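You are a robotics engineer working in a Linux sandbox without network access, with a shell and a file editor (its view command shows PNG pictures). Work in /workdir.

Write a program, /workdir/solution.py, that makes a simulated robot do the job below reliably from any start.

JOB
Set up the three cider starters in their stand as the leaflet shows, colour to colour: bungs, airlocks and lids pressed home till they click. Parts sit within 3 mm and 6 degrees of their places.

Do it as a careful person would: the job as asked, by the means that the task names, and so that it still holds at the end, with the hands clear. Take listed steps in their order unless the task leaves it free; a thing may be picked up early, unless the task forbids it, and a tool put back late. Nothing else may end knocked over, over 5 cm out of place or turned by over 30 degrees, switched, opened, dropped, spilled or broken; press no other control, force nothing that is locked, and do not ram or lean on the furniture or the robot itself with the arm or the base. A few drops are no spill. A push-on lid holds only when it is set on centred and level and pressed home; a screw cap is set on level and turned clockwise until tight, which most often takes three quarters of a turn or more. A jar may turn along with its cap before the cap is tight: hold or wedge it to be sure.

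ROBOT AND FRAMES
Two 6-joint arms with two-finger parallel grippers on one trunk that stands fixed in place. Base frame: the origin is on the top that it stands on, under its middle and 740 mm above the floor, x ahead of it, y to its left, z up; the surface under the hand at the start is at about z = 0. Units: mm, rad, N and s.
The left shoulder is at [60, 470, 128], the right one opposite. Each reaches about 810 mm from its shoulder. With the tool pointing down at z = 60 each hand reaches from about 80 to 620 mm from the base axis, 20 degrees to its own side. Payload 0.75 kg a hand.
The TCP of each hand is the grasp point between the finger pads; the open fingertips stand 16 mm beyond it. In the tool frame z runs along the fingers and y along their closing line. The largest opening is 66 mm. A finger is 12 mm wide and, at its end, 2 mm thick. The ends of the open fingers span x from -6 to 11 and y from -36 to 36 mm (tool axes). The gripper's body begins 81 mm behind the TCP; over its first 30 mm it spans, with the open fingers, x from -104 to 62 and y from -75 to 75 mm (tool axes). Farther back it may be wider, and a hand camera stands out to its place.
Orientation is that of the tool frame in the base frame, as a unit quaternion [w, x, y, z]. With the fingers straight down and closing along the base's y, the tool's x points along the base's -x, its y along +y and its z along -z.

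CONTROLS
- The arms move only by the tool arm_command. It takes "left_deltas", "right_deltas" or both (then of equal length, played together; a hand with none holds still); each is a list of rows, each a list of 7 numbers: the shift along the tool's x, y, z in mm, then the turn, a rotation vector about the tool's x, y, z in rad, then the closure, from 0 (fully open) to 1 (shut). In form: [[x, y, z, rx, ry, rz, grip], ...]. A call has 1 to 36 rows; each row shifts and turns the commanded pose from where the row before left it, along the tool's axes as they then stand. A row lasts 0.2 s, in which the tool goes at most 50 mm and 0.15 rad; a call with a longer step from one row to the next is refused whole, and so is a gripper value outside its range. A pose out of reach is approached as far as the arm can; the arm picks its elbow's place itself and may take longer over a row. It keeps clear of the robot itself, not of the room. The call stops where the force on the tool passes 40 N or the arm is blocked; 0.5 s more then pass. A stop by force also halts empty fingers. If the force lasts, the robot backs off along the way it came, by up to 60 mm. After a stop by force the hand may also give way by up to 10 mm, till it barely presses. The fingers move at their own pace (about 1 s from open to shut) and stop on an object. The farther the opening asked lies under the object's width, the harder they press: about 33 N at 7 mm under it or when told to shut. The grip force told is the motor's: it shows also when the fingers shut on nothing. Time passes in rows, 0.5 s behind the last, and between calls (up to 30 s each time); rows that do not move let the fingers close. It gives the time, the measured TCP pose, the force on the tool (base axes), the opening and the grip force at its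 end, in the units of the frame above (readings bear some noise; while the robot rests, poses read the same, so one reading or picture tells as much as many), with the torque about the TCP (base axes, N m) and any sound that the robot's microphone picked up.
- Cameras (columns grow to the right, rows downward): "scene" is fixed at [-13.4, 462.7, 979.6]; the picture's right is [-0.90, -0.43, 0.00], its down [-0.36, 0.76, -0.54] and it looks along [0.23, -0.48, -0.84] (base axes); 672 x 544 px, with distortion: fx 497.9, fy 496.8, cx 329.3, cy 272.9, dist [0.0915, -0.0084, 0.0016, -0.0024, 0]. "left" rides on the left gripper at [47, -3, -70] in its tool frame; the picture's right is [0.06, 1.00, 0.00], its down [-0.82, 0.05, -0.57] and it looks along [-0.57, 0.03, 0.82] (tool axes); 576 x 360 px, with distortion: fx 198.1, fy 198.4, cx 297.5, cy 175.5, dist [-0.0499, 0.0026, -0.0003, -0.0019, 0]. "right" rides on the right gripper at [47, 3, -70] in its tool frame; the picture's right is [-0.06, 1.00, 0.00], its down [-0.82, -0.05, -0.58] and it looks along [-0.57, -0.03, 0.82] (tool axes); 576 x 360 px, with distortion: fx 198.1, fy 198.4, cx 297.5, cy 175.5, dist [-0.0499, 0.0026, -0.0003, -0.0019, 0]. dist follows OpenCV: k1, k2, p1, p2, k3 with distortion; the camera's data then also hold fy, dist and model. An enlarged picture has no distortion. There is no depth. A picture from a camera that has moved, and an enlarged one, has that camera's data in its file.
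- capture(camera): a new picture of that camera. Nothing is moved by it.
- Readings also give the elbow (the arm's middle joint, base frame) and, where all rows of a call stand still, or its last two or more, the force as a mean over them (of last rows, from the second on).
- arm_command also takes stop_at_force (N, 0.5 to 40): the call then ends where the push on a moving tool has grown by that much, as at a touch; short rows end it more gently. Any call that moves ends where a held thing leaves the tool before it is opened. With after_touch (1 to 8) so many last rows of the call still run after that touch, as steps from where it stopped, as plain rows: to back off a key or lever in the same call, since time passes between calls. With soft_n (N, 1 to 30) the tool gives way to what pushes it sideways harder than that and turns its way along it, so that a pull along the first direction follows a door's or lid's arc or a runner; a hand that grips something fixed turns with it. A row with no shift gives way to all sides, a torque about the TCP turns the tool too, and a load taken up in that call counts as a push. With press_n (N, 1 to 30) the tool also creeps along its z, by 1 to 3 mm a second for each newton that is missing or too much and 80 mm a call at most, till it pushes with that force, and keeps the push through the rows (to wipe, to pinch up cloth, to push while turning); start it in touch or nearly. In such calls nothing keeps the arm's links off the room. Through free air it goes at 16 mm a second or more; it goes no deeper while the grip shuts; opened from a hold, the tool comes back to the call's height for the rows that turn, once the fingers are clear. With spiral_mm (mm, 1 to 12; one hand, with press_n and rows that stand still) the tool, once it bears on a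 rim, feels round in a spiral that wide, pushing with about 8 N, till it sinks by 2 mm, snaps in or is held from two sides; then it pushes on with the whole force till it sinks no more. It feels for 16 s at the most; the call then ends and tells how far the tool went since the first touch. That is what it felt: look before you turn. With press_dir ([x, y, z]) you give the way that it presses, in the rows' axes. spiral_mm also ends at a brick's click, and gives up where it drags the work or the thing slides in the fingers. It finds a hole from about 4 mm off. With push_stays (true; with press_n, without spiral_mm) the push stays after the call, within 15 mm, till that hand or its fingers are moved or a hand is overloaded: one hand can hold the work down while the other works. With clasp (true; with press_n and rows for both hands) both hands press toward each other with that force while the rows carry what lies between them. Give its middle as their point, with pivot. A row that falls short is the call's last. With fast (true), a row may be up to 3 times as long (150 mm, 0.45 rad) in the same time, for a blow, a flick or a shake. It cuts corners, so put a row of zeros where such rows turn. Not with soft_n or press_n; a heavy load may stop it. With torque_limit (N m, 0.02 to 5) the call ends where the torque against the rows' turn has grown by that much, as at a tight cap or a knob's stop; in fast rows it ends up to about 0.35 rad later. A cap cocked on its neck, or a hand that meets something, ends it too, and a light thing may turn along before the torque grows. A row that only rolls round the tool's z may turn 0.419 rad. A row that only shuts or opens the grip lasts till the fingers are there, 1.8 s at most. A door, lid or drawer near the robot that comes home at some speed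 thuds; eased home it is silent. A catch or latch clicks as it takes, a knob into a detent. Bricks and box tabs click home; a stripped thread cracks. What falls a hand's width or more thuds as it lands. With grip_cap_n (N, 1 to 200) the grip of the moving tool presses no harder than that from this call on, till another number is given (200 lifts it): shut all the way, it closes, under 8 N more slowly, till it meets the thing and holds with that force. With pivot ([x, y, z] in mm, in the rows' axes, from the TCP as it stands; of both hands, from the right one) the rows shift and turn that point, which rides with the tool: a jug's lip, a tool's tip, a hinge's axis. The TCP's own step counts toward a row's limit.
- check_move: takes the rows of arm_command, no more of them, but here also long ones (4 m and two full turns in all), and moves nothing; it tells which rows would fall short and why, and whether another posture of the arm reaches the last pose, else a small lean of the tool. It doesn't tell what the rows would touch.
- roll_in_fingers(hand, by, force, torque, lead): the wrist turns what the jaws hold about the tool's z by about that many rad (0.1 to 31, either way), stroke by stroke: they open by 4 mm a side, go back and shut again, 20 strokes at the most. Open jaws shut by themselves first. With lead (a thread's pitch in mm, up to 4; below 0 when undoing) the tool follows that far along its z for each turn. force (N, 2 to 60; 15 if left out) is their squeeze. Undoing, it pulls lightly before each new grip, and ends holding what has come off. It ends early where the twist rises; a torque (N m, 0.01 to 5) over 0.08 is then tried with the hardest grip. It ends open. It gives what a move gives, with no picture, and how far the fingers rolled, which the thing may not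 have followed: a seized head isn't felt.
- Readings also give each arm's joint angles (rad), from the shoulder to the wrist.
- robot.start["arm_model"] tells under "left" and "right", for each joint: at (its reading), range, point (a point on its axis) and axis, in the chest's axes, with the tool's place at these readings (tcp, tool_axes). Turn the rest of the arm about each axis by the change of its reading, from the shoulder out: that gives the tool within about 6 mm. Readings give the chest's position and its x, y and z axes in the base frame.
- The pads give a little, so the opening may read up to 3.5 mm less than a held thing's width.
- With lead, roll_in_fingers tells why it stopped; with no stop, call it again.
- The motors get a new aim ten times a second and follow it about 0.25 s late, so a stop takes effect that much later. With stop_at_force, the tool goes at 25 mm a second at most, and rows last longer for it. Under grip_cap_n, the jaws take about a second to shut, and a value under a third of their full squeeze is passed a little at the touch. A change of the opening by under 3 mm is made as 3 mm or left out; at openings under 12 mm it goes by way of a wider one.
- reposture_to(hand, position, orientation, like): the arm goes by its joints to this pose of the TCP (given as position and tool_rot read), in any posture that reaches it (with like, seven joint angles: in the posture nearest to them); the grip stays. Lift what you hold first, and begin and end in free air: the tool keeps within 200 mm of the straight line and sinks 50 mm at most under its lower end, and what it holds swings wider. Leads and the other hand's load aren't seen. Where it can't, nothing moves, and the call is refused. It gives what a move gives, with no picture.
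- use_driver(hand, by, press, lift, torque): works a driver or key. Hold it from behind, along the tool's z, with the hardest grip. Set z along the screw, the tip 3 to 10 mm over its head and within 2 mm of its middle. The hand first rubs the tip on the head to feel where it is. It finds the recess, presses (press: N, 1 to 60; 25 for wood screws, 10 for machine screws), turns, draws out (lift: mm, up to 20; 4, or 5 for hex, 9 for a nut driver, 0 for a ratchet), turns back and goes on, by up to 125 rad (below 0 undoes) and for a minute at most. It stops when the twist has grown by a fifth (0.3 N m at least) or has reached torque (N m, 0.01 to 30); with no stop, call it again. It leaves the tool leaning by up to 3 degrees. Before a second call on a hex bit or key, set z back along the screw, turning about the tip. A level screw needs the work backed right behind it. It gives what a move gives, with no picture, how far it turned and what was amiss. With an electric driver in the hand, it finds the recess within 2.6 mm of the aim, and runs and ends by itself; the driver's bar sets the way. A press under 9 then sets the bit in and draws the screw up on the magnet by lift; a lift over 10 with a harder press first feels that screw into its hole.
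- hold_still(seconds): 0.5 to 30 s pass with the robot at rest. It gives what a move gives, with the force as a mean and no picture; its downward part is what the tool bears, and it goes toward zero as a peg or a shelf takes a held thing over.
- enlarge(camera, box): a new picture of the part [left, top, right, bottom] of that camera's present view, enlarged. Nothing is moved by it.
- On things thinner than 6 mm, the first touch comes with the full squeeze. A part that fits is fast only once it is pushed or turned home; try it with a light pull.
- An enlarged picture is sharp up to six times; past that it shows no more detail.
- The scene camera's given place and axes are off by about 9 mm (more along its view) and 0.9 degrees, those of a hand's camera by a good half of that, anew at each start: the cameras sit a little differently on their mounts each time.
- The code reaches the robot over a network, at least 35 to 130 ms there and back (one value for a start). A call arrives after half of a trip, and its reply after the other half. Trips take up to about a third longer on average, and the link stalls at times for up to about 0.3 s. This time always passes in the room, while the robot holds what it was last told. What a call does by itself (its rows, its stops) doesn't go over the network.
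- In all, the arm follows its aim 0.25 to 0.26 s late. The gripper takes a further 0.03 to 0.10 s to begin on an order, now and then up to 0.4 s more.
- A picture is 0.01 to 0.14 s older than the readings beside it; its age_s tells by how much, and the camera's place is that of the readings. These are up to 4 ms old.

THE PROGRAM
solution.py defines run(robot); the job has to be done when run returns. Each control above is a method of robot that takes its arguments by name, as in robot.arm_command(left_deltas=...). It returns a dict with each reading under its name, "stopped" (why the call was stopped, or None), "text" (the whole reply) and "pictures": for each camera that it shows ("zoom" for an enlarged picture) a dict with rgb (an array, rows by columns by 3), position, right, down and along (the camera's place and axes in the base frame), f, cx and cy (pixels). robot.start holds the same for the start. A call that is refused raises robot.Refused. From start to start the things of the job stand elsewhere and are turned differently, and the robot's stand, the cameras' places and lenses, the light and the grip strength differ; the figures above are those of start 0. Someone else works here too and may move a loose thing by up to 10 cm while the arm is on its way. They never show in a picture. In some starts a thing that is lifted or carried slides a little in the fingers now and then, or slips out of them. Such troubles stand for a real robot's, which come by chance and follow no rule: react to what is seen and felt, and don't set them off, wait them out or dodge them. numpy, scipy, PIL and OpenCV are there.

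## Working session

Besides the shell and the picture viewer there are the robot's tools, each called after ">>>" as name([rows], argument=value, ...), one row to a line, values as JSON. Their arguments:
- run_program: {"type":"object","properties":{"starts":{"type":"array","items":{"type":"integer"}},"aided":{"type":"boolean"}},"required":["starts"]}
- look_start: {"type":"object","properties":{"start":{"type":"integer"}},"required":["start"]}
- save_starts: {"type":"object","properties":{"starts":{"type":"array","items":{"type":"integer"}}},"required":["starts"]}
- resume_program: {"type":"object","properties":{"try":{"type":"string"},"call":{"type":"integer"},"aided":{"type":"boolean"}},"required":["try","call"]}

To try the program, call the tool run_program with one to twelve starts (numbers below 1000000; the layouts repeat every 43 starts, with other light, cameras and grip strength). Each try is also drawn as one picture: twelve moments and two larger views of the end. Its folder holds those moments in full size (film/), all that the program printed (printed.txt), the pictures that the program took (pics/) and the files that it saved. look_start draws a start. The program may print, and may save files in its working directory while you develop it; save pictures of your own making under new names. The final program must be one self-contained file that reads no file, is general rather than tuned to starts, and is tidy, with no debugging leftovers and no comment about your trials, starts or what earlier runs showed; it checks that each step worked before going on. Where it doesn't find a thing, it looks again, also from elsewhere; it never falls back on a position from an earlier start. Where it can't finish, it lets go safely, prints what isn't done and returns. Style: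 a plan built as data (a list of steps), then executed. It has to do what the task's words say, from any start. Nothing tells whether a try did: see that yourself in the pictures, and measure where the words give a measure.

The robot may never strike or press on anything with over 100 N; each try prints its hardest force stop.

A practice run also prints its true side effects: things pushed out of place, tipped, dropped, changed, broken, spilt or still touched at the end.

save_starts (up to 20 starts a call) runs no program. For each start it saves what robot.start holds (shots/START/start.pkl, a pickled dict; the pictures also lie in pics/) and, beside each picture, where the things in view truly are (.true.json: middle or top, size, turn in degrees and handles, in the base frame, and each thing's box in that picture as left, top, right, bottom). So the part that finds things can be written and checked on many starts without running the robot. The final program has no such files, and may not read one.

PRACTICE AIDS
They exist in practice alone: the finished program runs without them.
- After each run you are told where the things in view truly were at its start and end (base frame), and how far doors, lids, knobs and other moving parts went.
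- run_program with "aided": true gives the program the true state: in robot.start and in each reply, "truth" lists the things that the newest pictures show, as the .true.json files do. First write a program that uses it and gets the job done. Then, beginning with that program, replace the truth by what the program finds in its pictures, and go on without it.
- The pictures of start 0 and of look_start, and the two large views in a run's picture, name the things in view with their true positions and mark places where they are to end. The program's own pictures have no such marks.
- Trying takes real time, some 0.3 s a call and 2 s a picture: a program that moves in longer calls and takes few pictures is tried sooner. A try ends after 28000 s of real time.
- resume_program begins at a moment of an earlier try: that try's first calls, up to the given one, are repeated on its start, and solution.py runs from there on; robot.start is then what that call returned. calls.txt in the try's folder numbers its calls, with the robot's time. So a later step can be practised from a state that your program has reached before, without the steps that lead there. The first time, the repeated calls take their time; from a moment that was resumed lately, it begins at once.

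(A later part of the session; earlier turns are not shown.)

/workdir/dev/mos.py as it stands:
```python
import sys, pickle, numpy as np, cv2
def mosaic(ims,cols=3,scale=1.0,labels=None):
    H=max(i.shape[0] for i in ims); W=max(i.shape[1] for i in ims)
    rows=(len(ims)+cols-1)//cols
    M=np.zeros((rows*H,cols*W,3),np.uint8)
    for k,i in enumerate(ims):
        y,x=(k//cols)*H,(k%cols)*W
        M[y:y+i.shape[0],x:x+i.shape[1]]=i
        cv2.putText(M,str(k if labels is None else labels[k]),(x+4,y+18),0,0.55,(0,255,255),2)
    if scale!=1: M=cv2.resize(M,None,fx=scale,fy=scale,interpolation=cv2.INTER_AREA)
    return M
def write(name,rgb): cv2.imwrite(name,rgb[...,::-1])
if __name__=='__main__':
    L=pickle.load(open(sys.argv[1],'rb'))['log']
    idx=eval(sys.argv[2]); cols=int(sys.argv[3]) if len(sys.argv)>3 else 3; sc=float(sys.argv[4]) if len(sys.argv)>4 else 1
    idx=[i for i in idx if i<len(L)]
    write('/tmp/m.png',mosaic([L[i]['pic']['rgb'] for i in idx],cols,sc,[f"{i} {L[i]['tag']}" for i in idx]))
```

```bash
cd /workdir && cat src/70_world.py src/80_plan.py
```

```text
# ------------------------------------------------------------------- world

@dataclass(eq=False)
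class Thing:
    kind: str
    colour: str = None
    pose: np.ndarray = None
    starter: str = None       # the colour of the starter in which it sits
    home: bool = False
    last_seen: np.ndarray = None

    def __str__(self):
        return self.kind if self.colour in (None, "white") else "%s %s" % (self.colour, self.kind)


def resting(kind, pose):
    """The nearest pose in which a thing of this kind rests on the table."""
    tilt, z = min(RESTS[kind], key=lambda rest: abs(rest[0] - np.arccos(np.clip(pose[2, 2], -1, 1))))
    along = axis(pose) if 0.1 < tilt < 3 else pose[:3, 0]
    return frame([pose[0, 3], pose[1, 3], z], rot(np.arctan2(along[1], along[0]) * Z) @ rot(tilt * Y))


def clusters(found, radius):
    """Groups finds (score, view, fit) by place, the best supported group first."""
    while found:
        spots = np.array([origin(fit.pose)[:2] for _, _, fit in found])
        near = norm(spots[:, None] - spots) < radius
        weights = np.array([score for score, _, _ in found]) ** 6
        members = near[np.argmax(near @ weights)]
        yield sorted((f for f, member in zip(found, members) if member), key=lambda f: -f[0])
        found = [f for f, member in zip(found, members) if not member]


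class World:
    """What is known of the things and the room, and the looking that finds it out."""

    # Hand poses, for the left arm and mirrored for the right one: bearing and distance from the
    # shoulder, height, and the hand's yaw, lean and sideways tip.
    PARK = (0.2, 250, 250, 0, 0, 0)
    SURVEY = [(0.4, 280, 230, -0.6, -0.4, -0.2), (0.3, 250, 290, -1.5, 0.4, -0.2), (0.5, 420, 280, -1.3, 0.4, 0),
              (1.6, 290, 230, -2.1, -0.2, -0.2), (1.1, 440, 280, -1.2, -0.6, -0.2), (0.8, 480, 260, 2.1, -0.5, 0.2),
              (0.8, 410, 280, 1.7, -0.5, -0.1), (0.15, 250, 270, 1.1, 0.3, 0), (0.3, 260, 260, 0.7, -0.3, 0)]
    WALL_HEIGHT = 290
    FINGER_BOX = (168, 90, 428, 252)
    ON_TABLE = np.r_[100, 100, 0.1, 1e-3, 1e-3, 0.5]

    def __init__(self, robot):
        self.arms = [Arm(robot, name) for name in HANDS]
        self.stand, self.holder, self.leaflet = Thing("stand"), Thing("holder"), Thing("leaflet")
        self.parts = [Thing(kind, "white" if kind == "bell" else colour) for kind in KINDS for colour in COLOURS]
        self.walls = np.array([660.0, 600.0, -560.0])
        self.sightings = []
        self.feet = {}
        self.imagined = []
        self.random = np.random.default_rng(0)
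        self.mishaps = 0

    @staticmethod
    def station(arm, bearing, reach, height, yaw, lean, tip):
        s = -arm.side
        pose = frame(arm.chain.shoulder * [1, 1, 0] + reach * heading(s * bearing) + height * Z,
                     hand_pose(s * (bearing + yaw), lean) @ rot(s * tip * X))
        return arm.joints(pose)

    def see_fingers(self, arm):
        """Finds the open fingers in the hand's own picture, which tells where its camera sits."""
        view = arm.look(self.FINGER_BOX)
        view.pose = arm.camera_in_hand()
        edges = finger_edges(arm.opening)
        guess = best_shift([view], edges, None, frame(), grid(span(-18, 18, 1.5), span(-18, 18, 1.5), span(-16, 16, 8)), 4)
        fit = fit_shape([view], edges, None, guess, [5, 5, 8, 0.02, 0.02, 0.03], (12, 8, 5, 3, 2))
        if fit.support > 0.85:
            self.sightings.append(Sighting(view, Landmark(frame(), np.r_[[0.1] * 3, [1e-3] * 3], False), fit, True))
        return fit.support > 0.85

    def first_survey(self):
        views = []
        for arm in self.arms:
            arm.follow([self.station(arm, *self.PARK)])
        for arm in self.arms:
            fingers = 0
            for spot in self.SURVEY:
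                arm.follow([self.station(arm, *spot)])
                arm.wait()
                views.append(arm.look())
                if fingers < 2:
                    fingers += self.see_fingers(arm)
            arm.follow([self.station(arm, *self.PARK)])
        self.first_calibration(views)
        self.find_room(views)
        self.find_parts(views, self.parts)

    def first_calibration(self, views):
        """Calibrates the arms on the small parts: first roughly on the coloured ones, then on all."""
        fingers = list(self.sightings)
        for doubt, radius, limits in (((8, 0.05), 90, (60, 40, 25, 15, 10, 7, 5, 4, 3)), ((2, 0.015), 15, (6, 4, 3, 3))):
            self.sightings = list(fingers)
            found = [(kind, colour, (score, view, fit)) for view in views for score, kind, colour, fit in small_parts(view, doubt)
                     if score > 0.7 and (kind != "bell" or radius < 50)]
            for key in dict.fromkeys(f[:2] for f in found):
                for group in list(clusters([f[2] for f in found if f[:2] == key], radius))[:3 if key[0] == "bell" else 1]:
                    landmark = Landmark(resting(key[0], group[0][2].pose), self.ON_TABLE)
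                    self.sightings += [Sighting(view, landmark, fit) for _, view, fit in group]
            calibrate(self.arms, self.sightings, limits)
            for view in views:
                view.pose = view.arm.camera_pose(view.q)

    def find_room(self, views):
        """Finds the walls, the stand, the holder and the leaflet."""
        table = cv2.blur(top_view(views, ["table"], 0)["table"], (5, 5))
        xs, ys = TABLE
        ahead = np.percentile(table[:, abs(ys) < 560], 75, axis=1) < 0.6
        beside = np.percentile(table[(xs > 200) & (xs < 620)], 60, axis=0) < 0.6
        self.walls = np.array([min(xs[ahead & (xs > 600)], default=xs[-1]), min(ys[beside & (ys > 540)], default=ys[-1]),
                               max(ys[beside & (ys < -540)], default=ys[0])])
        for thing in (self.holder, self.leaflet):
            score, pose = match(views, *PATTERNS[thing.kind])
            if score > PATTERN_SCORES[thing.kind]:
                thing.pose = nudge(pose, RESTS[thing.kind][0][1] * Z)
        self.find_stand(views)

    def find_stand(self, views):
        score, pose = match(views, *PATTERNS["stand"])
        if score > PATTERN_SCORES["stand"]:
            pose = nudge(pose, 16 * Z)
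            self.move_stand(fit_shape(facing(views, pose), OUTLINES["stand"], None, pose, [5, 5, 0.1, 1e-3, 1e-3, 0.05]).pose)
        return score > PATTERN_SCORES["stand"]

    def move_stand(self, pose):
        self.stand.pose = pose
        for colour, x in SOCKETS.items():
            self.move_starter(colour, place(pose, np.array([[x, 4, -16]]))[0])

    def move_starter(self, colour, foot):
        self.feet[colour] = foot
        for thing in self.starter(colour):
            thing.pose = self.seat(thing.kind, colour)

    def starter(self, colour):
        """The parts that sit in one socket, from the bottom up."""
        return [thing for thing in self.parts if thing.starter == colour]

    def seat(self, kind, colour):
        return frame(self.feet[colour] + FITTINGS[kind].height * Z)

    def goal(self, kind, colour):
        return nudge(self.seat(kind, colour), FITTINGS[kind].let_go * Z)

    @contextmanager
    def imagine(self, kind, colours):
        """For a while, takes the earlier steps as done, and this one for these colours."""
        self.imagined = [(k, self.seat(k, colour)) for k in KINDS[:KINDS.index(kind) + 1]
                         for colour in (colours if k == kind else COLOURS)]
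        yield
        self.imagined = []

    @staticmethod
    def lose(thing):
        thing.last_seen, thing.pose = origin(thing.pose), None

    def lookouts(self, thing):
        """Places from which to look for a thing, as (arm, joint readings): the survey's and others near them."""
        found = []
        for scatter in (0, 1):
            for arm in self.arms:
                for spot in self.SURVEY + self.random.normal(size=np.shape(self.SURVEY)) * [0.2, 40, 15, 0.5, 0.15, 0.1] * scatter:
                    q = self.station(arm, *spot)
                    if arm.chain.room(q) > 0.1 and self.clearance(arm, q, 66) > 25 and not self.other(arm).held:
                        local = place(inverse(arm.camera_pose(q)), np.zeros((1, 3)) + (0 if thing.last_seen is None else thing.last_seen * [1, 1, 0]))[0]
                        found.append((norm(local) + 500 * norm(unit(local) - unit(np.array([0, -0.35, 1]))) + 100 * scatter, arm, q))
        return [f[1:] for f in sorted(found, key=lambda f: f[0])]

    def taken(self, kind, pose, but):
        """Whether something else is known to be where a thing seems to be."""
        others = [t for t in self.parts + [self.stand] if t.pose is not None and t not in but]
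        return any(distance(t.kind, t.pose, origin(pose)) < (20 if kind == "bottle" else 5) for t in others)

    def find_parts(self, views, wanted):
        """Looks for the wanted parts anywhere in the views.  Gives those that it found."""
        found = []
        if any(t.kind == "bottle" for t in wanted):
            for score, colour, pose in bottles(views):
                thing = next((t for t in wanted if (t.kind, t.colour) == ("bottle", colour) and t not in found), None)
                if thing and not self.taken("bottle", pose, set(wanted) - set(found)):
                    thing.pose = pose
                    found.append(thing)
        seen = [(kind, colour, (score, view, fit)) for view in views for score, kind, colour, fit in small_parts(view) if score > 0.55]
        groups = [(sum(f[0] ** 6 for f in group), key, group) for key in dict.fromkeys(f[:2] for f in seen)
                  for group in clusters([f[2] for f in seen if f[:2] == key], 15)]
        for weight, key, group in sorted(groups, key=lambda g: -g[0]):
            pose = resting(key[0], group[0][2].pose)
            rivals = [t for t in wanted if (t.kind, t.colour) == key and t not in found]
            if rivals and weight > 0.08 and not self.taken(key[0], pose, set(wanted) - set(found)):
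                thing = min(rivals, key=lambda t: 1e3 if t.pose is None else norm(origin(t.pose) - origin(pose)))
                thing.pose = resting(key[0], fit_shape([f[1] for f in group], OUTLINES[key[0]], key[1], pose, self.ON_TABLE, (3, 2)).pose)
                found.append(thing)
        return found

    def obstacles(self, ignore=()):
        found = self.imagined + [("mast", frame())] + [("base", frame(arm.chain.shoulder * [1, 1, 0])) for arm in self.arms]
        found += [(t.kind, t.pose) for t in self.parts + [self.stand, self.holder] if t.pose is not None and t not in ignore]
        if self.leaflet.pose is not None:
            found += [("leaflet", self.leaflet.pose @ frame(rotation=rot(LEAFLET_LEAN * Y))), ("prop", self.leaflet.pose @ frame(85 * X))]
        return found

    def room_for(self, points, radii, ignore=()):
        """The least distance of each set of balls from the walls and the things, up to 60 mm."""
        x, y, z = np.moveaxis(points, -1, 0)
        low_walls = np.maximum(np.minimum(self.walls[0] - x, y - self.walls[2]), z - self.WALL_HEIGHT)
        room = np.minimum(np.minimum(low_walls, self.walls[1] - y) + 10, 60.0 + radii)
        for kind, pose in self.obstacles(ignore):
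            size = max(norm(np.array(size)) + abs(height) for size, height in SOLIDS[kind])
            near = (abs(x - pose[0, 3]) < size + 70) & (abs(y - pose[1, 3]) < size + 70) & (z < pose[2, 3] + size + 70)
            room[near] = np.minimum(room[near], distance(kind, pose, points[near]))
        return (room - radii).min(-1)

    def clearance(self, arm, q, opening, ignore=()):
        """How clear of the table and the things an arm is at the joint readings q."""
        points, radii = arm_balls(arm, q, opening)
        height = (points[..., 2] - radii).min(-1)
        return np.minimum.reduce([self.room_for(points, radii, ignore), 3.5 * height, height + 5])

    def travel_room(self, arm, q):
        """How clear an arm and its load are, also of the other arm; below zero where a bottle would tip."""
        room = self.clearance(arm, q, arm.opening)
        other = self.other(arm)
        (points, radii), (far, sizes) = ((p[..., -len(HAND_BALLS) - 7::2, :], r[-len(HAND_BALLS) - 7::2])
                                         for p, r in (arm_balls(arm, q, 0), arm_balls(other, other.q, 0)))
        room = np.minimum(room, (norm(points[..., None, :] - far) - radii[:, None] - sizes).min((-1, -2)) - 60)
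        if arm.held:
            pose = arm.true_pose(q) @ arm.in_hand
            points = place(pose, surface(arm.held.kind))
            room = np.minimum.reduce([room, self.room_for(points, 0), points[..., 2].min(-1)])
            if arm.held.kind == "bottle":
                room[pose[..., 2, 2] < min(np.cos(0.25), (arm.pose @ arm.in_hand)[2, 2] - 0.005)] = -100
        return room

    def other(self, arm):
        return self.arms[self.arms.index(arm) - 1]

    def dither(self, count):
        """Small random costs that grow with each mishap, so that a second try differs from the first."""
        return self.random.random(count) * min(self.mishaps, 3)


# ---------------------------------------------------------------- planning

@dataclass
class Grip:
    """How the fingers meet a part.  Heights are along the part's axis, from its middle."""
    opening: float     # of the fingers as they come and go
    squeeze: float     # with none, the fingertips rest on the part's top
    height: float
    depth: float       # how far beyond the TCP the fingers meet the part
    lowest: float      # the fingertips stay above this height
    leans: dict        # degrees between the fingers and the part's axis, and what each costs at a starter

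    def cost_of(self, hands):
        """What the leans of these hand poses cost."""
        leans = np.degrees(np.arctan2(-hands[..., 2, 0], -hands[..., 2, 2]))
        return np.interp(leans, *zip(*sorted(self.leans.items())))

    def hands(self):
        """The hand's poses in the part's frame, by lean and spin."""
        leans = np.radians(list(self.leans))[:, None]
        turn = hand_pose(SPINS, leans)
        touch = np.multiply.outer(2.5 + (0 if self.squeeze else 5) * np.sign(leans), X) + self.depth * Z
        poses = frame(self.height * Z - (turn @ touch[..., None])[..., 0], turn)
        tips = place(poses, np.array([[-2.3, 0, 16], [7.7, 0, 16]]))[..., 2].min(-1)
        return nudge(poses, np.maximum(self.lowest - tips, 0)[..., None] * Z)


SPINS = np.radians(span(0, 345, 15))
STEEP = {12: 0, 0: 0.2, 25: 0.3, -12: 0.8, 38: 0.9, -25: 1.5, 50: 2, 60: 3}
SIDEWAYS = {55: 0, 65: 0.3, 78: 0.8, 90: 1.5, 30: 0, 12: 0, 105: 20, 120: 20, -60: 20, -75: 20, -90: 20, -105: 20, -120: 20}
GRIPS = {
    "bottle": Grip(52, 200, 57, 3, 41, STEEP),
    "bung": Grip(49, 10, 7, 9, 1, STEEP),
    "airlock": Grip(50, 200, 2, 5, -12, SIDEWAYS),
    "bell": Grip(38, 10, 13, 11, 7, STEEP),
    "lid": Grip(57, 10, 1, 11, -3.3, STEEP),
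}
PRESSES = {
    "bung": Grip(18, 0, 13, 16, 13, STEEP),
    "airlock": Grip(50, 200, 22, 5, -12, STEEP),
    "lid": Grip(20, 0, 5.5, 16, 5.5, STEEP),
}
HOVER = 55
RELAY_COST = 2.5


@dataclass
class Way:
    """A way to hold a part at a pose: the hand's pose in the part's frame, and the joint readings above it."""
    cost: float
    arm: Arm
    pose: np.ndarray
    hand: np.ndarray
    above: np.ndarray


def ways(world, arm, thing, pose, hands, opening):
    """For each row of hand poses, the best way to hold a thing at a pose; its cost is infinite if there is none."""
    if not arm.held:
        lowest = place(pose @ hands, finger_balls(opening)[:, :3])[..., 2].min(-1)
        hands = hands @ frame(-np.clip(2 - lowest, 0, 5)[..., None] * Z)
    poses = np.repeat((pose @ hands)[..., None, :, :], 2, -3)
    slant = abs(poses[..., 2, 1])
    q, above = (arm.joints(nudge(poses, z * Z), np.array([False, True])) for z in (0, HOVER))
    both = np.stack([q, above])
    room, wrist = arm.chain.room(both).min(0), np.nan_to_num(abs(both[..., 4]).min(0))
    good = (room > 0.07) & (wrist > 0.25) & (np.nan_to_num(abs(q - above)).max(-1) < 0.7) & (slant < 0.45)
    cost = np.full(room.shape, np.inf)
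    if good.any():
        clear = world.clearance(arm, np.linspace(q[good], above[good], 3), opening, [thing]).min(0)
        cost[good] = (np.where(clear > 2.5, (np.maximum(8 - clear, 0) / 3) ** 2 - clear / 100, np.inf)
                      + (np.maximum(0.35 - room[good], 0) / 0.2) ** 2 + (np.maximum(0.7 - wrist[good], 0) / 0.4) ** 2
                      + abs(q[good]) @ [0, 0, 0, 0.3, 0, 0.1] + 0.3 * (q[good][:, 4] < 0)
                      + 6 * slant[good] + 0.5 * arm.give(q[good]) + world.dither(good.sum()))
    best = [np.unravel_index(np.argmin(row), row.shape) for row in cost]
    return [Way(cost[k][spin, flip], arm, pose, hands[k, spin], above[k, spin, flip]) for k, (spin, flip) in enumerate(best)]


def costs(options):
    return np.array([way.cost for way in options])


def grip_ways(world, arm, thing, pose, grip):
    options = ways(world, arm, thing, pose, grip.hands(), grip.opening)
    for way in options:
        way.cost += grip.cost_of(way.hand)
    return options


def free_poses(world, thing, arms, count=8):
    """Poses on the free table that suit these arms."""
    spots = grid(span(-20, 600, 20), span(-600, 600, 20), [10])
    room = world.room_for(spots[:, None] + np.multiply.outer([0, 100], Z), np.array([35, 50]), [thing])
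    score = sum(((norm((spots - arm.chain.shoulder)[:, :2]) - 370) / 100) ** 2 for arm in arms) - np.minimum(room, 30) / 15
    score[room < 12] = np.inf
    for _ in range(count):
        spot = spots[np.argmin(score)]
        if score.min() < np.inf:
            yield from (nudge(pose, spot * [1, 1, 0]) for pose in rest_poses(thing.kind, 6))
        score[norm(spots - spot) < 70] = np.inf


def plan_move(world, thing, goal, holds, direct):
    """The best way to take a thing towards its goal: straight there, or to a place on the table first.

    Each hold is an arm, rows of hand poses and the cost of each row.  Gives the row and the way to put it."""
    grip, best = GRIPS[thing.kind], (np.inf, None, None)

    def consider(arm, hands, before, pose, after):
        nonlocal best
        options = ways(world, arm, thing, pose, hands, grip.opening)
        total = before + costs(options) + after
        if total.min() < best[0]:
            best = (total.min(), np.argmin(total), options[np.argmin(total)])

    for arm, hands, before in holds if direct else ():
        consider(arm, hands, before, goal, grip.cost_of(hands[:, 0]))
    for second in world.arms:
        last = RELAY_COST + costs(grip_ways(world, second, thing, goal, grip))
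        with world.imagine(thing.kind, COLOURS):
            for arm, hands, before in holds:
                for pose in free_poses(world, thing, (arm, second)) if before.min() + last.min() + 1 < best[0] else ():
                    after = (costs(ways(world, second, thing, pose, grip.hands(), grip.opening)) + last).min()
                    if before.min() + after < best[0]:
                        consider(arm, hands, before, pose, after)
    if best[2] is None:
        raise Trouble("no way to move the %s" % thing)
    return best[1:]


def pick_ways(world, thing):
    grip = GRIPS[thing.kind]
    return {arm: ways(world, arm, thing, thing.pose, grip.hands(), grip.opening) for arm in world.arms}


def hemmed_in(world, thing):
    """Whether the starters, as they grow, will make a part hard to get at."""
    now = min(costs(picks).min() for picks in pick_ways(world, thing).values())
    with world.imagine(thing.kind, COLOURS):
        return min(costs(picks).min() for picks in pick_ways(world, thing).values()) > now + RELAY_COST


def plan_pick(world, thing, goal, direct):
    picks = pick_ways(world, thing)
    row, put = plan_move(world, thing, goal, [(arm, GRIPS[thing.kind].hands(), costs(picks[arm])) for arm in picks], direct)
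    return picks[put.arm][row]


def plan_put(world, arm, goal, direct):
    hands = frame(rotation=rot(SPINS[:, None] * Z)) @ inverse(arm.in_hand)
    return plan_move(world, arm.held, goal, [(arm, hands[None], np.zeros(1))], direct)[1]


def plan_order(world, kind):
    """The order of the starters in which no part stands in the way of a later one."""

    @cache
    def cost(colour, before):
        with world.imagine(kind, before):
            return min([100] + [way.cost for arm in world.arms for way in grip_ways(world, arm, None, world.goal(kind, colour), GRIPS[kind])])

    return min(permutations(COLOURS), key=lambda order: sum(cost(c, frozenset(order[:k])) for k, c in enumerate(order)))


def plan_press(world, thing):
    way = min((way for arm in world.arms for way in grip_ways(world, arm, thing, thing.pose, PRESSES[thing.kind])),
              key=lambda way: way.cost)
    if way.cost == np.inf:
        raise Trouble("no way to press the %s" % thing)
    return way


def route(world, arm, goal):
    """Joint waypoints to a goal that keep clear of everything, and keep a bottle upright."""
    ends = np.array([arm.q, goal])
    lifted = [arm.joints(nudge(arm.true_pose(q), z * Z), q[4] < 0) for q in ends for z in (30, 70, 120, 180)]
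    mixed = np.linspace(*ends, 100) + world.random.normal(size=(100, 6)) * [0.25, 0.3, 0.3, 0.1, 0.3, 0.3]
    spots = np.linspace(*origin(arm.true_pose(ends)), 240) + world.random.uniform([-120, -120, 0], [80, 120, 150], (240, 3))
    level = arm.joints(frame(spots, rot(world.random.uniform(-np.pi, np.pi, (240, 1)) * Z) @ arm.pose[:3, :3]), arm.q[4] < 0)
    nodes = np.vstack([ends, lifted, world.station(arm, *world.PARK), mixed, level])
    nodes = nodes[(arm.chain.room(nodes) > 0.05) | (np.arange(len(nodes)) < 2)]
    room = world.travel_room(arm, nodes)
    nodes, room = (v[(room > 15) | (np.arange(len(room)) < 2)] for v in (nodes, room))
    lengths = norm((nodes[:, None] - nodes) * [2, 2, 2, 0.7, 1, 0.4]) + 0.3
    checked = set()
    for _ in range(600):
        _, previous = dijkstra(lengths, indices=0, return_predecessors=True)
        if previous[1] < 0:
            break
        way = [1]
        while way[0]:
            way.insert(0, previous[way[0]])
        for a, b in zip(way, way[1:]):
            if (a, b) not in checked:
                path = np.linspace(nodes[a], nodes[b], int(lengths[a, b] * 14) + 3)
                run = np.r_[0, np.cumsum(norm(np.diff(origin(arm.chain.pose(path)), axis=0)))]
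                needed = np.minimum(np.minimum(room[a] + 0.1 * run, room[b] + 0.1 * (run[-1] - run)), 22) - 2
                if (world.travel_room(arm, path) < needed).any():
                    lengths[a, b] = lengths[b, a] = np.inf
                    break
                checked.add((a, b))
        else:
            return nodes[way[1:]]
    raise Trouble("no clear way for the %s arm" % arm.name)
```

```bash
cd /workdir && cat src/90_job.py dev/full.py dev/rec.py dev/lib.py
```

```text
# --------------------------------------------------------------------- job

class Job:
    """The skills that carry out the steps."""

    ON_TABLE = np.r_[4, 4, 0.5, 0.005, 0.005, 0.1]
    IN_SOCKET = np.r_[3, 3, 0.6, 0.002, 0.002, 0.002]
    IN_HAND = np.r_[1, 0.7, 1, 0.015, 0.03, 0.015]
    SLID = np.r_[4, 1, 4, 0.03, 0.15, 0.03]
    HARDEST_PUSH = 36
    TRIES = 6

    def __init__(self, robot):
        self.world = World(robot)

    # Moving about

    def travel(self, arm, goal):
        self.park(self.world.other(arm))
        arm.follow(route(self.world, arm, goal), 0.6 if arm.held else 1.0)
        arm.wait()

    def park(self, arm):
        goal = self.world.station(arm, *World.PARK)
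        if abs(arm.q - goal).max() > 0.1:
            arm.follow(route(self.world, arm, goal))

    def let_go(self, arm, opening):
        arm.relax()
        arm.set_opening(opening)
        arm.held = None
        arm.rise()

    # Looking

    def see_part(self, arm, thing, reach):
        """Measures a loose part that should lie within reach of its known place."""
        view, edges = arm.zoom(place(thing.pose, surface(thing.kind))), CLOSE_UPS[thing.kind]
        start = best_shift([view], edges, thing.colour, thing.pose, grid(span(-reach, reach, 1), span(-reach, reach, 1), [0]), 3)
        fit = fit_shape([view], edges, thing.colour, thing.pose, self.ON_TABLE, (8, 5, 3, 2), start)
        if fit.support < 0.5 or fit.in_sight < 0.4:
            self.world.lose(thing)
            raise Trouble("the %s is not where it was" % thing)
        thing.pose = nudge(resting(thing.kind, fit.pose), (fit.pose[2, 3] - resting(thing.kind, fit.pose)[2, 3]) * Z)
        return fit

    def see_held(self, arm):
        """Measures how the part sits in the hand.  Gives how far it has slid, in mm."""
        thing, before = arm.held, arm.in_hand
        view, edges = arm.zoom(place(arm.pose @ before, surface(thing.kind))), CLOSE_UPS[thing.kind]
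        view.pose = arm.camera_in_hand()
        start = best_shift([view], edges, thing.colour, before, grid(span(-3, 3, 0.5), span(-2, 2, 0.5), [0]), 3)
        fit = fit_shape([view], edges, thing.colour, before, self.IN_HAND, (8, 5, 3, 2), start)
        for turn in span(-0.9, 0.9, 0.15) if fit.support < 0.6 else ():
            guess = nudge(before, turn=turn * Y)
            guess = best_shift([view], edges, thing.colour, guess, grid(span(-14, 14, 1), [0], span(-14, 14, 2)), 3)
            other = fit_shape([view], edges, thing.colour, guess, self.SLID, (8, 5, 3, 2))
            if other.support > max(fit.support + 0.05, 0.65) and other.in_sight > 0.4:
                fit = other
        if fit.support > 0.45:
            arm.hold(thing, fit.pose)
        return max(norm(origin(arm.in_hand) - origin(before)), 40 * norm(axis(arm.in_hand) - axis(before)))

    def see_stand(self, arm):
        world, view = self.world, arm.look()
        for thing in world.parts:
            if thing.starter or thing is arm.held:
                view.block([Edge(surface(thing.kind))], thing.pose if thing.starter else arm.pose @ arm.in_hand)
        start = best_shift([view], CLOSE_UPS["stand"], None, world.stand.pose, grid(span(-6, 6, 1), span(-6, 6, 1), [0]))
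        fit = fit_shape([view], CLOSE_UPS["stand"], None, world.stand.pose, [4, 4, 0.5, 0.002, 0.002, 0.03], (4, 3, 2), start)
        if fit.support < 0.4:
            world.lose(world.stand)
            raise Trouble("the stand is not where it was")
        world.move_stand(fit.pose)
        return fit

    def see_starter(self, arm, colour):
        """Measures where a starter's top is, and so checks that its topmost part is there."""
        world = self.world
        top = world.starter(colour)[-1]
        foot, edges = frame(world.feet[colour]), STARTERS[top.kind]
        view = arm.zoom(place(foot, np.vstack([edge.points for edge in edges])))
        if arm.held:
            view.block([Edge(rings((size[0], z - size[1]), (size[0], z + size[1]))) for size, z in SOLIDS[arm.held.kind]],
                       arm.pose @ arm.in_hand)
        start = best_shift([view], edges, colour, foot, grid(span(-7, 7, 0.7), span(-7, 7, 0.7), [0]), 3)
        fit = fit_shape([view], edges, colour, frame(origin(foot) * [1, 1, 0]), self.IN_SOCKET, (8, 5, 3, 2), start)
        if fit.support < 0.4:
            raise Trouble("the %s does not sit as it should" % top)
        world.move_starter(colour, origin(fit.pose))
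        return view

    def search(self, thing):
        """Looks for a lost thing from one place after another, first near where it was."""
        world, views = self.world, []
        for arm, q in world.lookouts(thing):
            try:
                self.travel(arm, q)
            except Trouble:
                continue
            views.append(arm.look())
            if world.find_stand(views) if thing is world.stand else world.find_parts(views, [thing]):
                return
        raise Trouble("the %s is nowhere to be seen" % thing)

    # Handling

    def pick(self, thing, colour, direct):
        way, grip = plan_pick(self.world, thing, self.world.goal(thing.kind, colour), direct), GRIPS[thing.kind]
        arm = way.arm
        arm.set_opening(grip.opening)
        self.travel(arm, way.above)
        arm.look()
        self.see_part(arm, thing, 8)
        arm.descend(thing.pose @ way.hand, (28,))
        arm.wait()
        self.see_part(arm, thing, 3)
        arm.descend(thing.pose @ way.hand, (10, 0))
        arm.set_opening(0, grip.squeeze)
        arm.wait()
        if not arm.grips(thing):
            raise Trouble("the fingers missed the %s" % thing)
        pose = inverse(arm.pose) @ thing.pose
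        arm.hold(thing, frame(origin(pose) * [1, 0, 1], rot(swing(axis(pose), unit(axis(pose) * [1, 0, 1]))) @ pose[:3, :3]))
        self.world.lose(thing)
        arm.rise()
        self.see_held(arm)

    def put(self, arm, colour, direct):
        thing, goal = arm.held, self.world.goal(arm.held.kind, colour)
        way = plan_put(self.world, arm, goal, direct)
        self.travel(arm, way.above)
        arm.look()
        if self.see_held(arm) > 4:
            raise Trouble("the %s slid in the fingers" % thing)
        if way.pose is goal:
            self.insert(arm, colour)
        else:
            arm.descend(arm.aim(way.pose), (25, 10, 4))
            arm.lower(arm.aim(way.pose), -1, 1.0)
            thing.pose = resting(thing.kind, arm.pose @ arm.in_hand)
            self.let_go(arm, GRIPS[thing.kind].opening)

    def insert(self, arm, colour):
        world, thing, fitting = self.world, arm.held, FITTINGS[arm.held.kind]
        if fitting.sight < HOVER:
            arm.descend(arm.aim(world.seat(thing.kind, colour)), (fitting.sight + 10, fitting.sight))
            arm.wait()
        if thing.kind == "bottle":
            self.see_stand(arm)
        else:
            self.see_starter(arm, colour)
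        hand, clicks = arm.aim(world.seat(thing.kind, colour)), arm.clicks
        arm.descend(hand, [fitting.entry + h for h in (20, 9, 3) if fitting.entry + h < fitting.sight - 3])
        far_enough = fitting.let_go + min(4, (fitting.entry - fitting.let_go) / 2)
        for radius in (2, 3.5, None):
            if arm.lower(hand, fitting.let_go) < far_enough:
                break
            if radius is None:
                raise Trouble("the %s does not go in" % thing)
            arm.stir(hand, radius, 2.0)
        if fitting.push:
            arm.push_home(hand, fitting.push, clicks)
        thing.starter, thing.home = colour, arm.clicks > clicks or thing.kind not in PRESSES
        thing.pose = world.seat(thing.kind, colour)
        self.let_go(arm, fitting.width + 6 if thing.kind == "bell" else GRIPS[thing.kind].opening)
        self.see_starter(arm, colour)

    def press(self, thing):
        way, grip = plan_press(self.world, thing), PRESSES[thing.kind]
        arm = way.arm
        arm.set_opening(grip.opening)
        self.travel(arm, way.above)
        self.see_starter(arm, thing.starter)
        hand, clicks = thing.pose @ way.hand, arm.clicks
        arm.descend(hand, (22, 10, 1 if grip.squeeze else 5))
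        try:
            if grip.squeeze:
                arm.set_opening(0, grip.squeeze)
            arm.push_home(hand, self.HARDEST_PUSH, clicks)
        finally:
            thing.home = arm.clicks > clicks
        self.let_go(arm, grip.opening)
        self.see_starter(arm, thing.starter)
        if not thing.home:
            raise Trouble("the %s does not click" % thing)

    def recover(self, kind):
        """After a mishap: finds out what the hands still hold, and takes them up into the clear."""
        for arm in self.world.arms:
            arm.wait()
            if arm.held and not arm.grips(arm.held):
                arm.held.last_seen, arm.held = origin(arm.pose), None
            if not arm.held and arm.closure == 1:
                arm.relax()
                arm.set_opening(GRIPS[kind].opening)
            if self.world.travel_room(arm, arm.q[None])[0] < 15:
                arm.rise()

    def advance(self, thing, colour, direct):
        """Does the next thing that brings a part nearer to its place, whatever state it is in."""
        holder = next((arm for arm in self.world.arms if arm.held), None)
        try:
            if self.world.stand.pose is None:
                self.search(self.world.stand)
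            elif holder:
                self.put(holder, colour, direct)
            elif thing.pose is None:
                self.search(thing)
            elif thing.starter:
                self.press(thing)
            else:
                self.pick(thing, colour, direct)
        except Trouble as trouble:
            print("%s: %s" % (thing, trouble))
            self.world.mishaps += 1
            self.recover(thing.kind)

    def work(self, thing, colour, direct, done):
        self.world.mishaps = 0
        for _ in range(4 * self.TRIES):
            if not done() and self.world.mishaps < self.TRIES:
                self.advance(thing, colour, direct)
        return done()

    # The steps of the plan

    def make_room(self, kind):
        """Moves those parts to the free table that the starters would hem in."""
        world = self.world
        for thing, colour in zip([t for t in world.parts if t.kind == kind], COLOURS):
            self.work(thing, colour, False, lambda: thing.pose is not None and not hemmed_in(world, thing))
        return True

    def part_for(self, kind, colour):
        seat = origin(self.world.seat(kind, colour))
        fitting = [t for t in self.world.parts if t.kind == kind and t.colour in (colour, "white") and t.starter in (colour, None)]
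        return min(fitting, key=lambda t: (not t.starter, np.inf if t.pose is None else norm(origin(t.pose) - seat)))

    def fit_all(self, kind):
        """Brings the three parts of a kind home; one that fails is tried again after the others."""
        for colour in plan_order(self.world, kind) * 2:
            thing = self.part_for(kind, colour)
            self.work(thing, colour, True, lambda: thing.home)
        return all(thing.home for thing in self.world.parts if thing.kind == kind)


def run(robot):
    job = Job(robot)
    job.world.first_survey()
    for action, kind in PLAN:
        if not getattr(job, action)(kind):
            break
    for arm in job.world.arms:
        job.park(arm)
    print("Not done:", [str(t) for t in job.world.parts if not t.home])

# ---- dev instrumentation
import json
DEV=type('D',(),{})(); DEV.R=None; DEV.G=frame(); DEV.lines=[]; DEV.truth={}; DEV.seen=[]
def note(*a):
    DEV.lines.append('%4d t%4.0f '%(len(DEV.R.log),DEV.R.t)+' '.join(str(x) for x in a))
def true_of(t,near=None):
    for e in DEV.R.log[:-12:-1]:
        c=[x for k,cc,x in truth_list(e['reply']) if (k,cc)==(t.kind,t.colour)]
        if c:
            x=min(c,key=lambda x:0 if near is None else norm(np.array(x['centre'])-near))
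            return np.array(x['centre']),x['tilt']
    return np.full(3,np.nan),-1
def vs(t,pose):
    if pose is None: return 'lost'
    p=origin(DEV.G@pose); c,tilt=true_of(t,p)
    return 'est-true %s tilt %.0f/%s true %s'%((p-c).round(1),np.degrees(np.arccos(np.clip(pose[2,2],-1,1))),tilt,c)
def wrap_(cls,name,before=None,after=None):
    f=getattr(cls,name)
    def g(self,*a,**k):
        if before: before(self,*a,**k)
        try: r=f(self,*a,**k)
        except Trouble as e:
            if after and name.startswith('see_'): after(self,None,*a,**k)
            raise
        if after: after(self,r,*a,**k)
        return r
    setattr(cls,name,g)
_fit=fit_shape
def fit_shape(views,edges,colour,guess,*a,**k):
    r=_fit(views,edges,colour,guess,*a,**k); DEV.fit=r
    if DEV.R and DEV.R.tag and len(views)==1 and DEV.R.log[-1]['name'] in('capture','enlarge') and DEV.inside:
        DEV.R.log[-1].setdefault('fits',[]).append(dict(pose=views[0].pose,edges=[(e.points,e.ink,e.inner,e.near_side) for e in edges],colour=colour,guess=guess,fit=r.pose,support=r.support,blocked=np.packbits(views[0].ink['blocked']>0),light=views[0].light))
    return r
DEV.inside=False
def tag(s): DEV.R.tag=s; DEV.inside=True
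def sup():
    DEV.inside=False; F=DEV.R.log[-1].get('fits') or [dict(support=-1)]
    return 'sup %.2f/%.2f'%(F[0]['support'],max(f['support'] for f in F))
def lean_(hand): return round(np.degrees(np.arctan2(-hand[2,0],-hand[2,2])))
wrap_(Job,'see_part',lambda s,a,t,r:(tag('part %s'%t),setattr(DEV,'p0',t.pose)),lambda s,f,a,t,r:note('  see_part',t,sup(),'moved',None if t.pose is None else gap(DEV.p0,t.pose)[:3].round(1),vs(t,t.pose)))
wrap_(Job,'see_held',lambda s,a:(tag('held %s'%a.held),setattr(DEV,'p0',a.in_hand)),lambda s,f,a:note('  see_held',a.held,sup(),'w',a.opening,'dG',(origin(a.in_hand)-origin(DEV.p0)).round(1),np.degrees(swing(axis(DEV.p0),axis(a.in_hand))).round(0),vs(a.held,a.pose@a.in_hand)))
wrap_(Job,'see_stand',lambda s,a:tag('stand'),lambda s,f,a:note('  see_stand',sup(),vs(s.world.stand,s.world.stand.pose)))
wrap_(Job,'see_starter',lambda s,a,c:(tag('top %s'%s.world.starter(c)[-1]),setattr(DEV,'top',s.world.starter(c)[-1]),setattr(DEV,'p0',s.world.feet[c])),lambda s,f,a,c:note('  see_starter',DEV.top,sup(),'moved',(s.world.feet[c]-DEV.p0).round(1),vs(DEV.top,DEV.top.pose)))
for n in ('pick','press','search'): wrap_(Job,n,lambda s,t,*a,n=n:(note(n.upper(),t,*a),setattr(DEV.R,'tag',n+' '+str(t))))
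wrap_(Job,'put',lambda s,a,*r:(note('PUT',a.held,*r,a.name,'lean',lean_(inverse(a.in_hand))),setattr(DEV.R,'tag','put '+str(a.held))))
wrap_(Job,'recover',lambda s,k:note('RECOVER',sys.exc_info()[1]))
wrap_(Job,'travel',None,lambda s,r,a,g:note('  at',a.name,origin(a.pose).round(0),'q',a.q.round(2),'miss',gap(a.true_pose(g),a.pose)[:3].round(1)))
wrap_(Arm,'descend',None,lambda s,r,p,h:note('    descend',h[-1],'miss',gap(nudge(p,h[-1]*Z),s.pose)[:3].round(1),np.degrees(gap(p,s.pose)[3:]).round(1)))
def _sunk(s,r,p,st,push=0.):
    e=DEV.R.log[-1]['reply']; t=s.held
    note('    sink %.1f push %.0f'%(st,push),'off',gap(p,s.pose)[:3].round(1),np.degrees(gap(p,s.pose)[3:]).round(1),'Fz',e[s.name+'_force'][2],e.get('heard',''))
wrap_(Arm,'sink',None,_sunk)
wrap_(Arm,'stir',None,lambda s,r,p,rad,push:note('    STIR',rad,'off',gap(p,s.pose)[:3].round(1)))
def _cmd(s,r,rows,**k):
    if r['stopped'] or r.get('heard'): note('    !!',s.name,r['stopped'],r.get('heard'),'F',r[s.name+'_force'],'w',s.opening)
wrap_(Arm,'command',None,_cmd)
def _surveyed(w,r): DEV.G=check_world(w,dict(truth=list({(x['name'],tuple(x['centre'])):x for e in DEV.R.log for x in e['reply'].get('truth') or []}.values())))
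wrap_(World,'first_survey',None,_surveyed)
import sys
_run=run
def run(robot):
    R=DEV.R=Rec(robot)
    try: _run(R)
    except Exception: print(traceback.format_exc()[-1500:])
    finally:
        print('calls',len(R.log),'t',R.t)
        open('trace.txt','w').write('\n'.join(DEV.lines)+'\n')
        for e in R.log:
            for p in e['reply'].get('pictures',{}).values(): p['jpg']=cv2.imencode('.webp',np.asarray(p.pop('rgb')),[cv2.IMWRITE_WEBP_QUALITY,101])[1]
        R.save(G=DEV.G)

import pickle, time, traceback
np.set_printoptions(suppress=True, linewidth=200, precision=2)
class Rec:
    """dev wrapper: records every call"""
    def __init__(s, robot): s.robot=robot; s.start=robot.start; s.Refused=robot.Refused; s.log=[]; s.tag=''; s.truth={}; s.t=0
    def __getattr__(s, name):
        def f(**k):
            r=getattr(s.robot,name)(**k)
            s.t=r.get('t',s.t)
            s.log.append(dict(name=name,args=k,reply=r,tag=s.tag))
            return r
        return f
    def save(s, **more):
        pickle.dump(dict(start=s.start,log=s.log,**more),open('log.pkl','wb'))
def truth_list(start):
    out=[]
    for t in start.get('truth') or []:
        n=t['name']; w=n.split()
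        kind={'bottle stand':'stand','float bell':'bell','airlock holder':'holder','leaflet':'leaflet'}.get(n) or {'bottle':'bottle','bung':'bung','airlock':'airlock','lid':'lid'}.get(w[-1])
        out.append((kind,w[0] if w[0] in COLOURS else ('white' if kind=='bell' else None),t))
    return out
def check_world(w,start):
    T=truth_list(start); A=[];B=[];N=[]
    for t in w.parts+[w.stand]:
        cand=[np.array(x['centre'][:2]) for k,c,x in T if k==t.kind and c==t.colour]
        if t.pose is None: print('   MISSING',t)
        elif cand: A.append(origin(t.pose)[:2]); B.append(min(cand,key=lambda p:norm(p-A[-1]))); N.append(str(t))
    if not A: return frame()
    A=np.array(A);B=np.array(B); ok=norm(A-B)<40
    for _ in range(2):
        a,b=A[ok]-A[ok].mean(0),B[ok]-B[ok].mean(0); th=np.arctan2((a[:,0]*b[:,1]-a[:,1]*b[:,0]).sum(),(a*b).sum())
        R=rot(th*Z)[:2,:2]; t=B[ok].mean(0)-R@A[ok].mean(0); e=norm(A@R.T+t-B); ok=e<6
    print('gauge',t.round(1),np.degrees(th).round(2),'err',e.round(1),'BAD' if e.max()>5 else '',[n for n,x in zip(N,e) if x>5],'walls',w.walls,'holder',None if w.holder.pose is None else origin(w.holder.pose)[:2],'leaflet',None if w.leaflet.pose is None else origin(w.leaflet.pose)[:2])
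    return frame(np.r_[t,0],rot(th*Z))
import sys, pickle, glob, time, numpy as np, cv2
sys.path.insert(0,'/workdir/dev')
from mos import mosaic, write
for _f in sorted(glob.glob('/workdir/src/*.py')):
    exec(compile(open(_f).read(),_f,'exec'))
class FakeRobot:
    def __init__(s,start): s.start=start
def load(path):
    D=pickle.load(open(path,'rb')); robot=FakeRobot(D['start'])
    arms={h:Arm(robot,h) for h in HANDS}; views=[]
    for e in D['log']:
        v=View(e['pic']); a=arms[e['cam']]
        v.arm,v.q,v.tag,v.opening=a,e['q'],e['tag'],e['w']; v.pose=a.camera_pose(v.q); views.append(v)
    return robot,arms,views
def inkpic(v):
    im=np.zeros(v.rgb.shape,np.float32)
    for n,c in dict(table=(70,60,40),wood=(120,60,0),dark=(0,0,90),white=(255,255,255),red=(255,0,0),green=(0,255,0),yellow=(255,255,0)).items():
        w=v.ink[n][...,None]/255.; im=im*(1-w)+w*np.array(c)
    return im.astype(np.uint8)
def truth_list(start):
    out=[]
    for t in start['truth']:
        n=t['name']; w=n.split()
        kind={'bottle stand':'stand','float bell':'bell','airlock holder':'holder','leaflet':'leaflet'}.get(n) or {'bottle':'bottle','bung':'bung','airlock':'airlock','lid':'lid'}[w[-1]]
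        out.append((kind,w[0] if w[0] in COLOURS else ('white' if kind=='bell' else None),t))
    return out
def draw(im,v,edges,colour,pose,c=(255,0,255),S=1):
    for ink,pts,px,nr,keep in v.contour(edges,colour,pose):
        for p in px[keep]: cv2.circle(im,tuple(np.round((p+.5)*S-.5).astype(int)),0 if S==1 else 1,c,-1)
def load_cal(path):
    r,arms,V=load(path+'/log.pkl'); C=pickle.load(open(path+'/cal.pkl','rb'))
    for h,a in arms.items(): a.errors=C['errors'][h]
    for v in V: v.pose=v.arm.camera_pose(v.q)
    return r,arms,V,C['G']
exec(open('/workdir/dev/rec.py').read())
class Replay:
    """plays back a recorded log"""
    class Refused(Exception): pass
        D=loadlog(path); s.start=D['start']; s.log=D['log']; s.i=0; s.D=D
    def __getattr__(s,name):
        def f(**k):
            while s.log[s.i]['name']!=name: s.i+=1
            s.i+=1; return s.log[s.i-1]['reply']
        return f
def logview(L,i,light=None):
    e=L[i]
    if e['name']=='enlarge' and light is None:
        k=max(k for k in range(i) if L[k]['name']=='capture'); light=View(list(L[k]['reply']['pictures'].values())[0]).light
    v=View(list(e['reply']['pictures'].values())[0],light); v.pose=e['pose']; return v
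def loadlog(path):
    D=pickle.load(open(path+'/log.pkl','rb'))
    for e in D['log']:
        for p in e['reply'].get('pictures',{}).values():
            if 'jpg' in p: p['rgb']=cv2.imdecode(p.pop('jpg'),cv2.IMREAD_COLOR)
    return D
```

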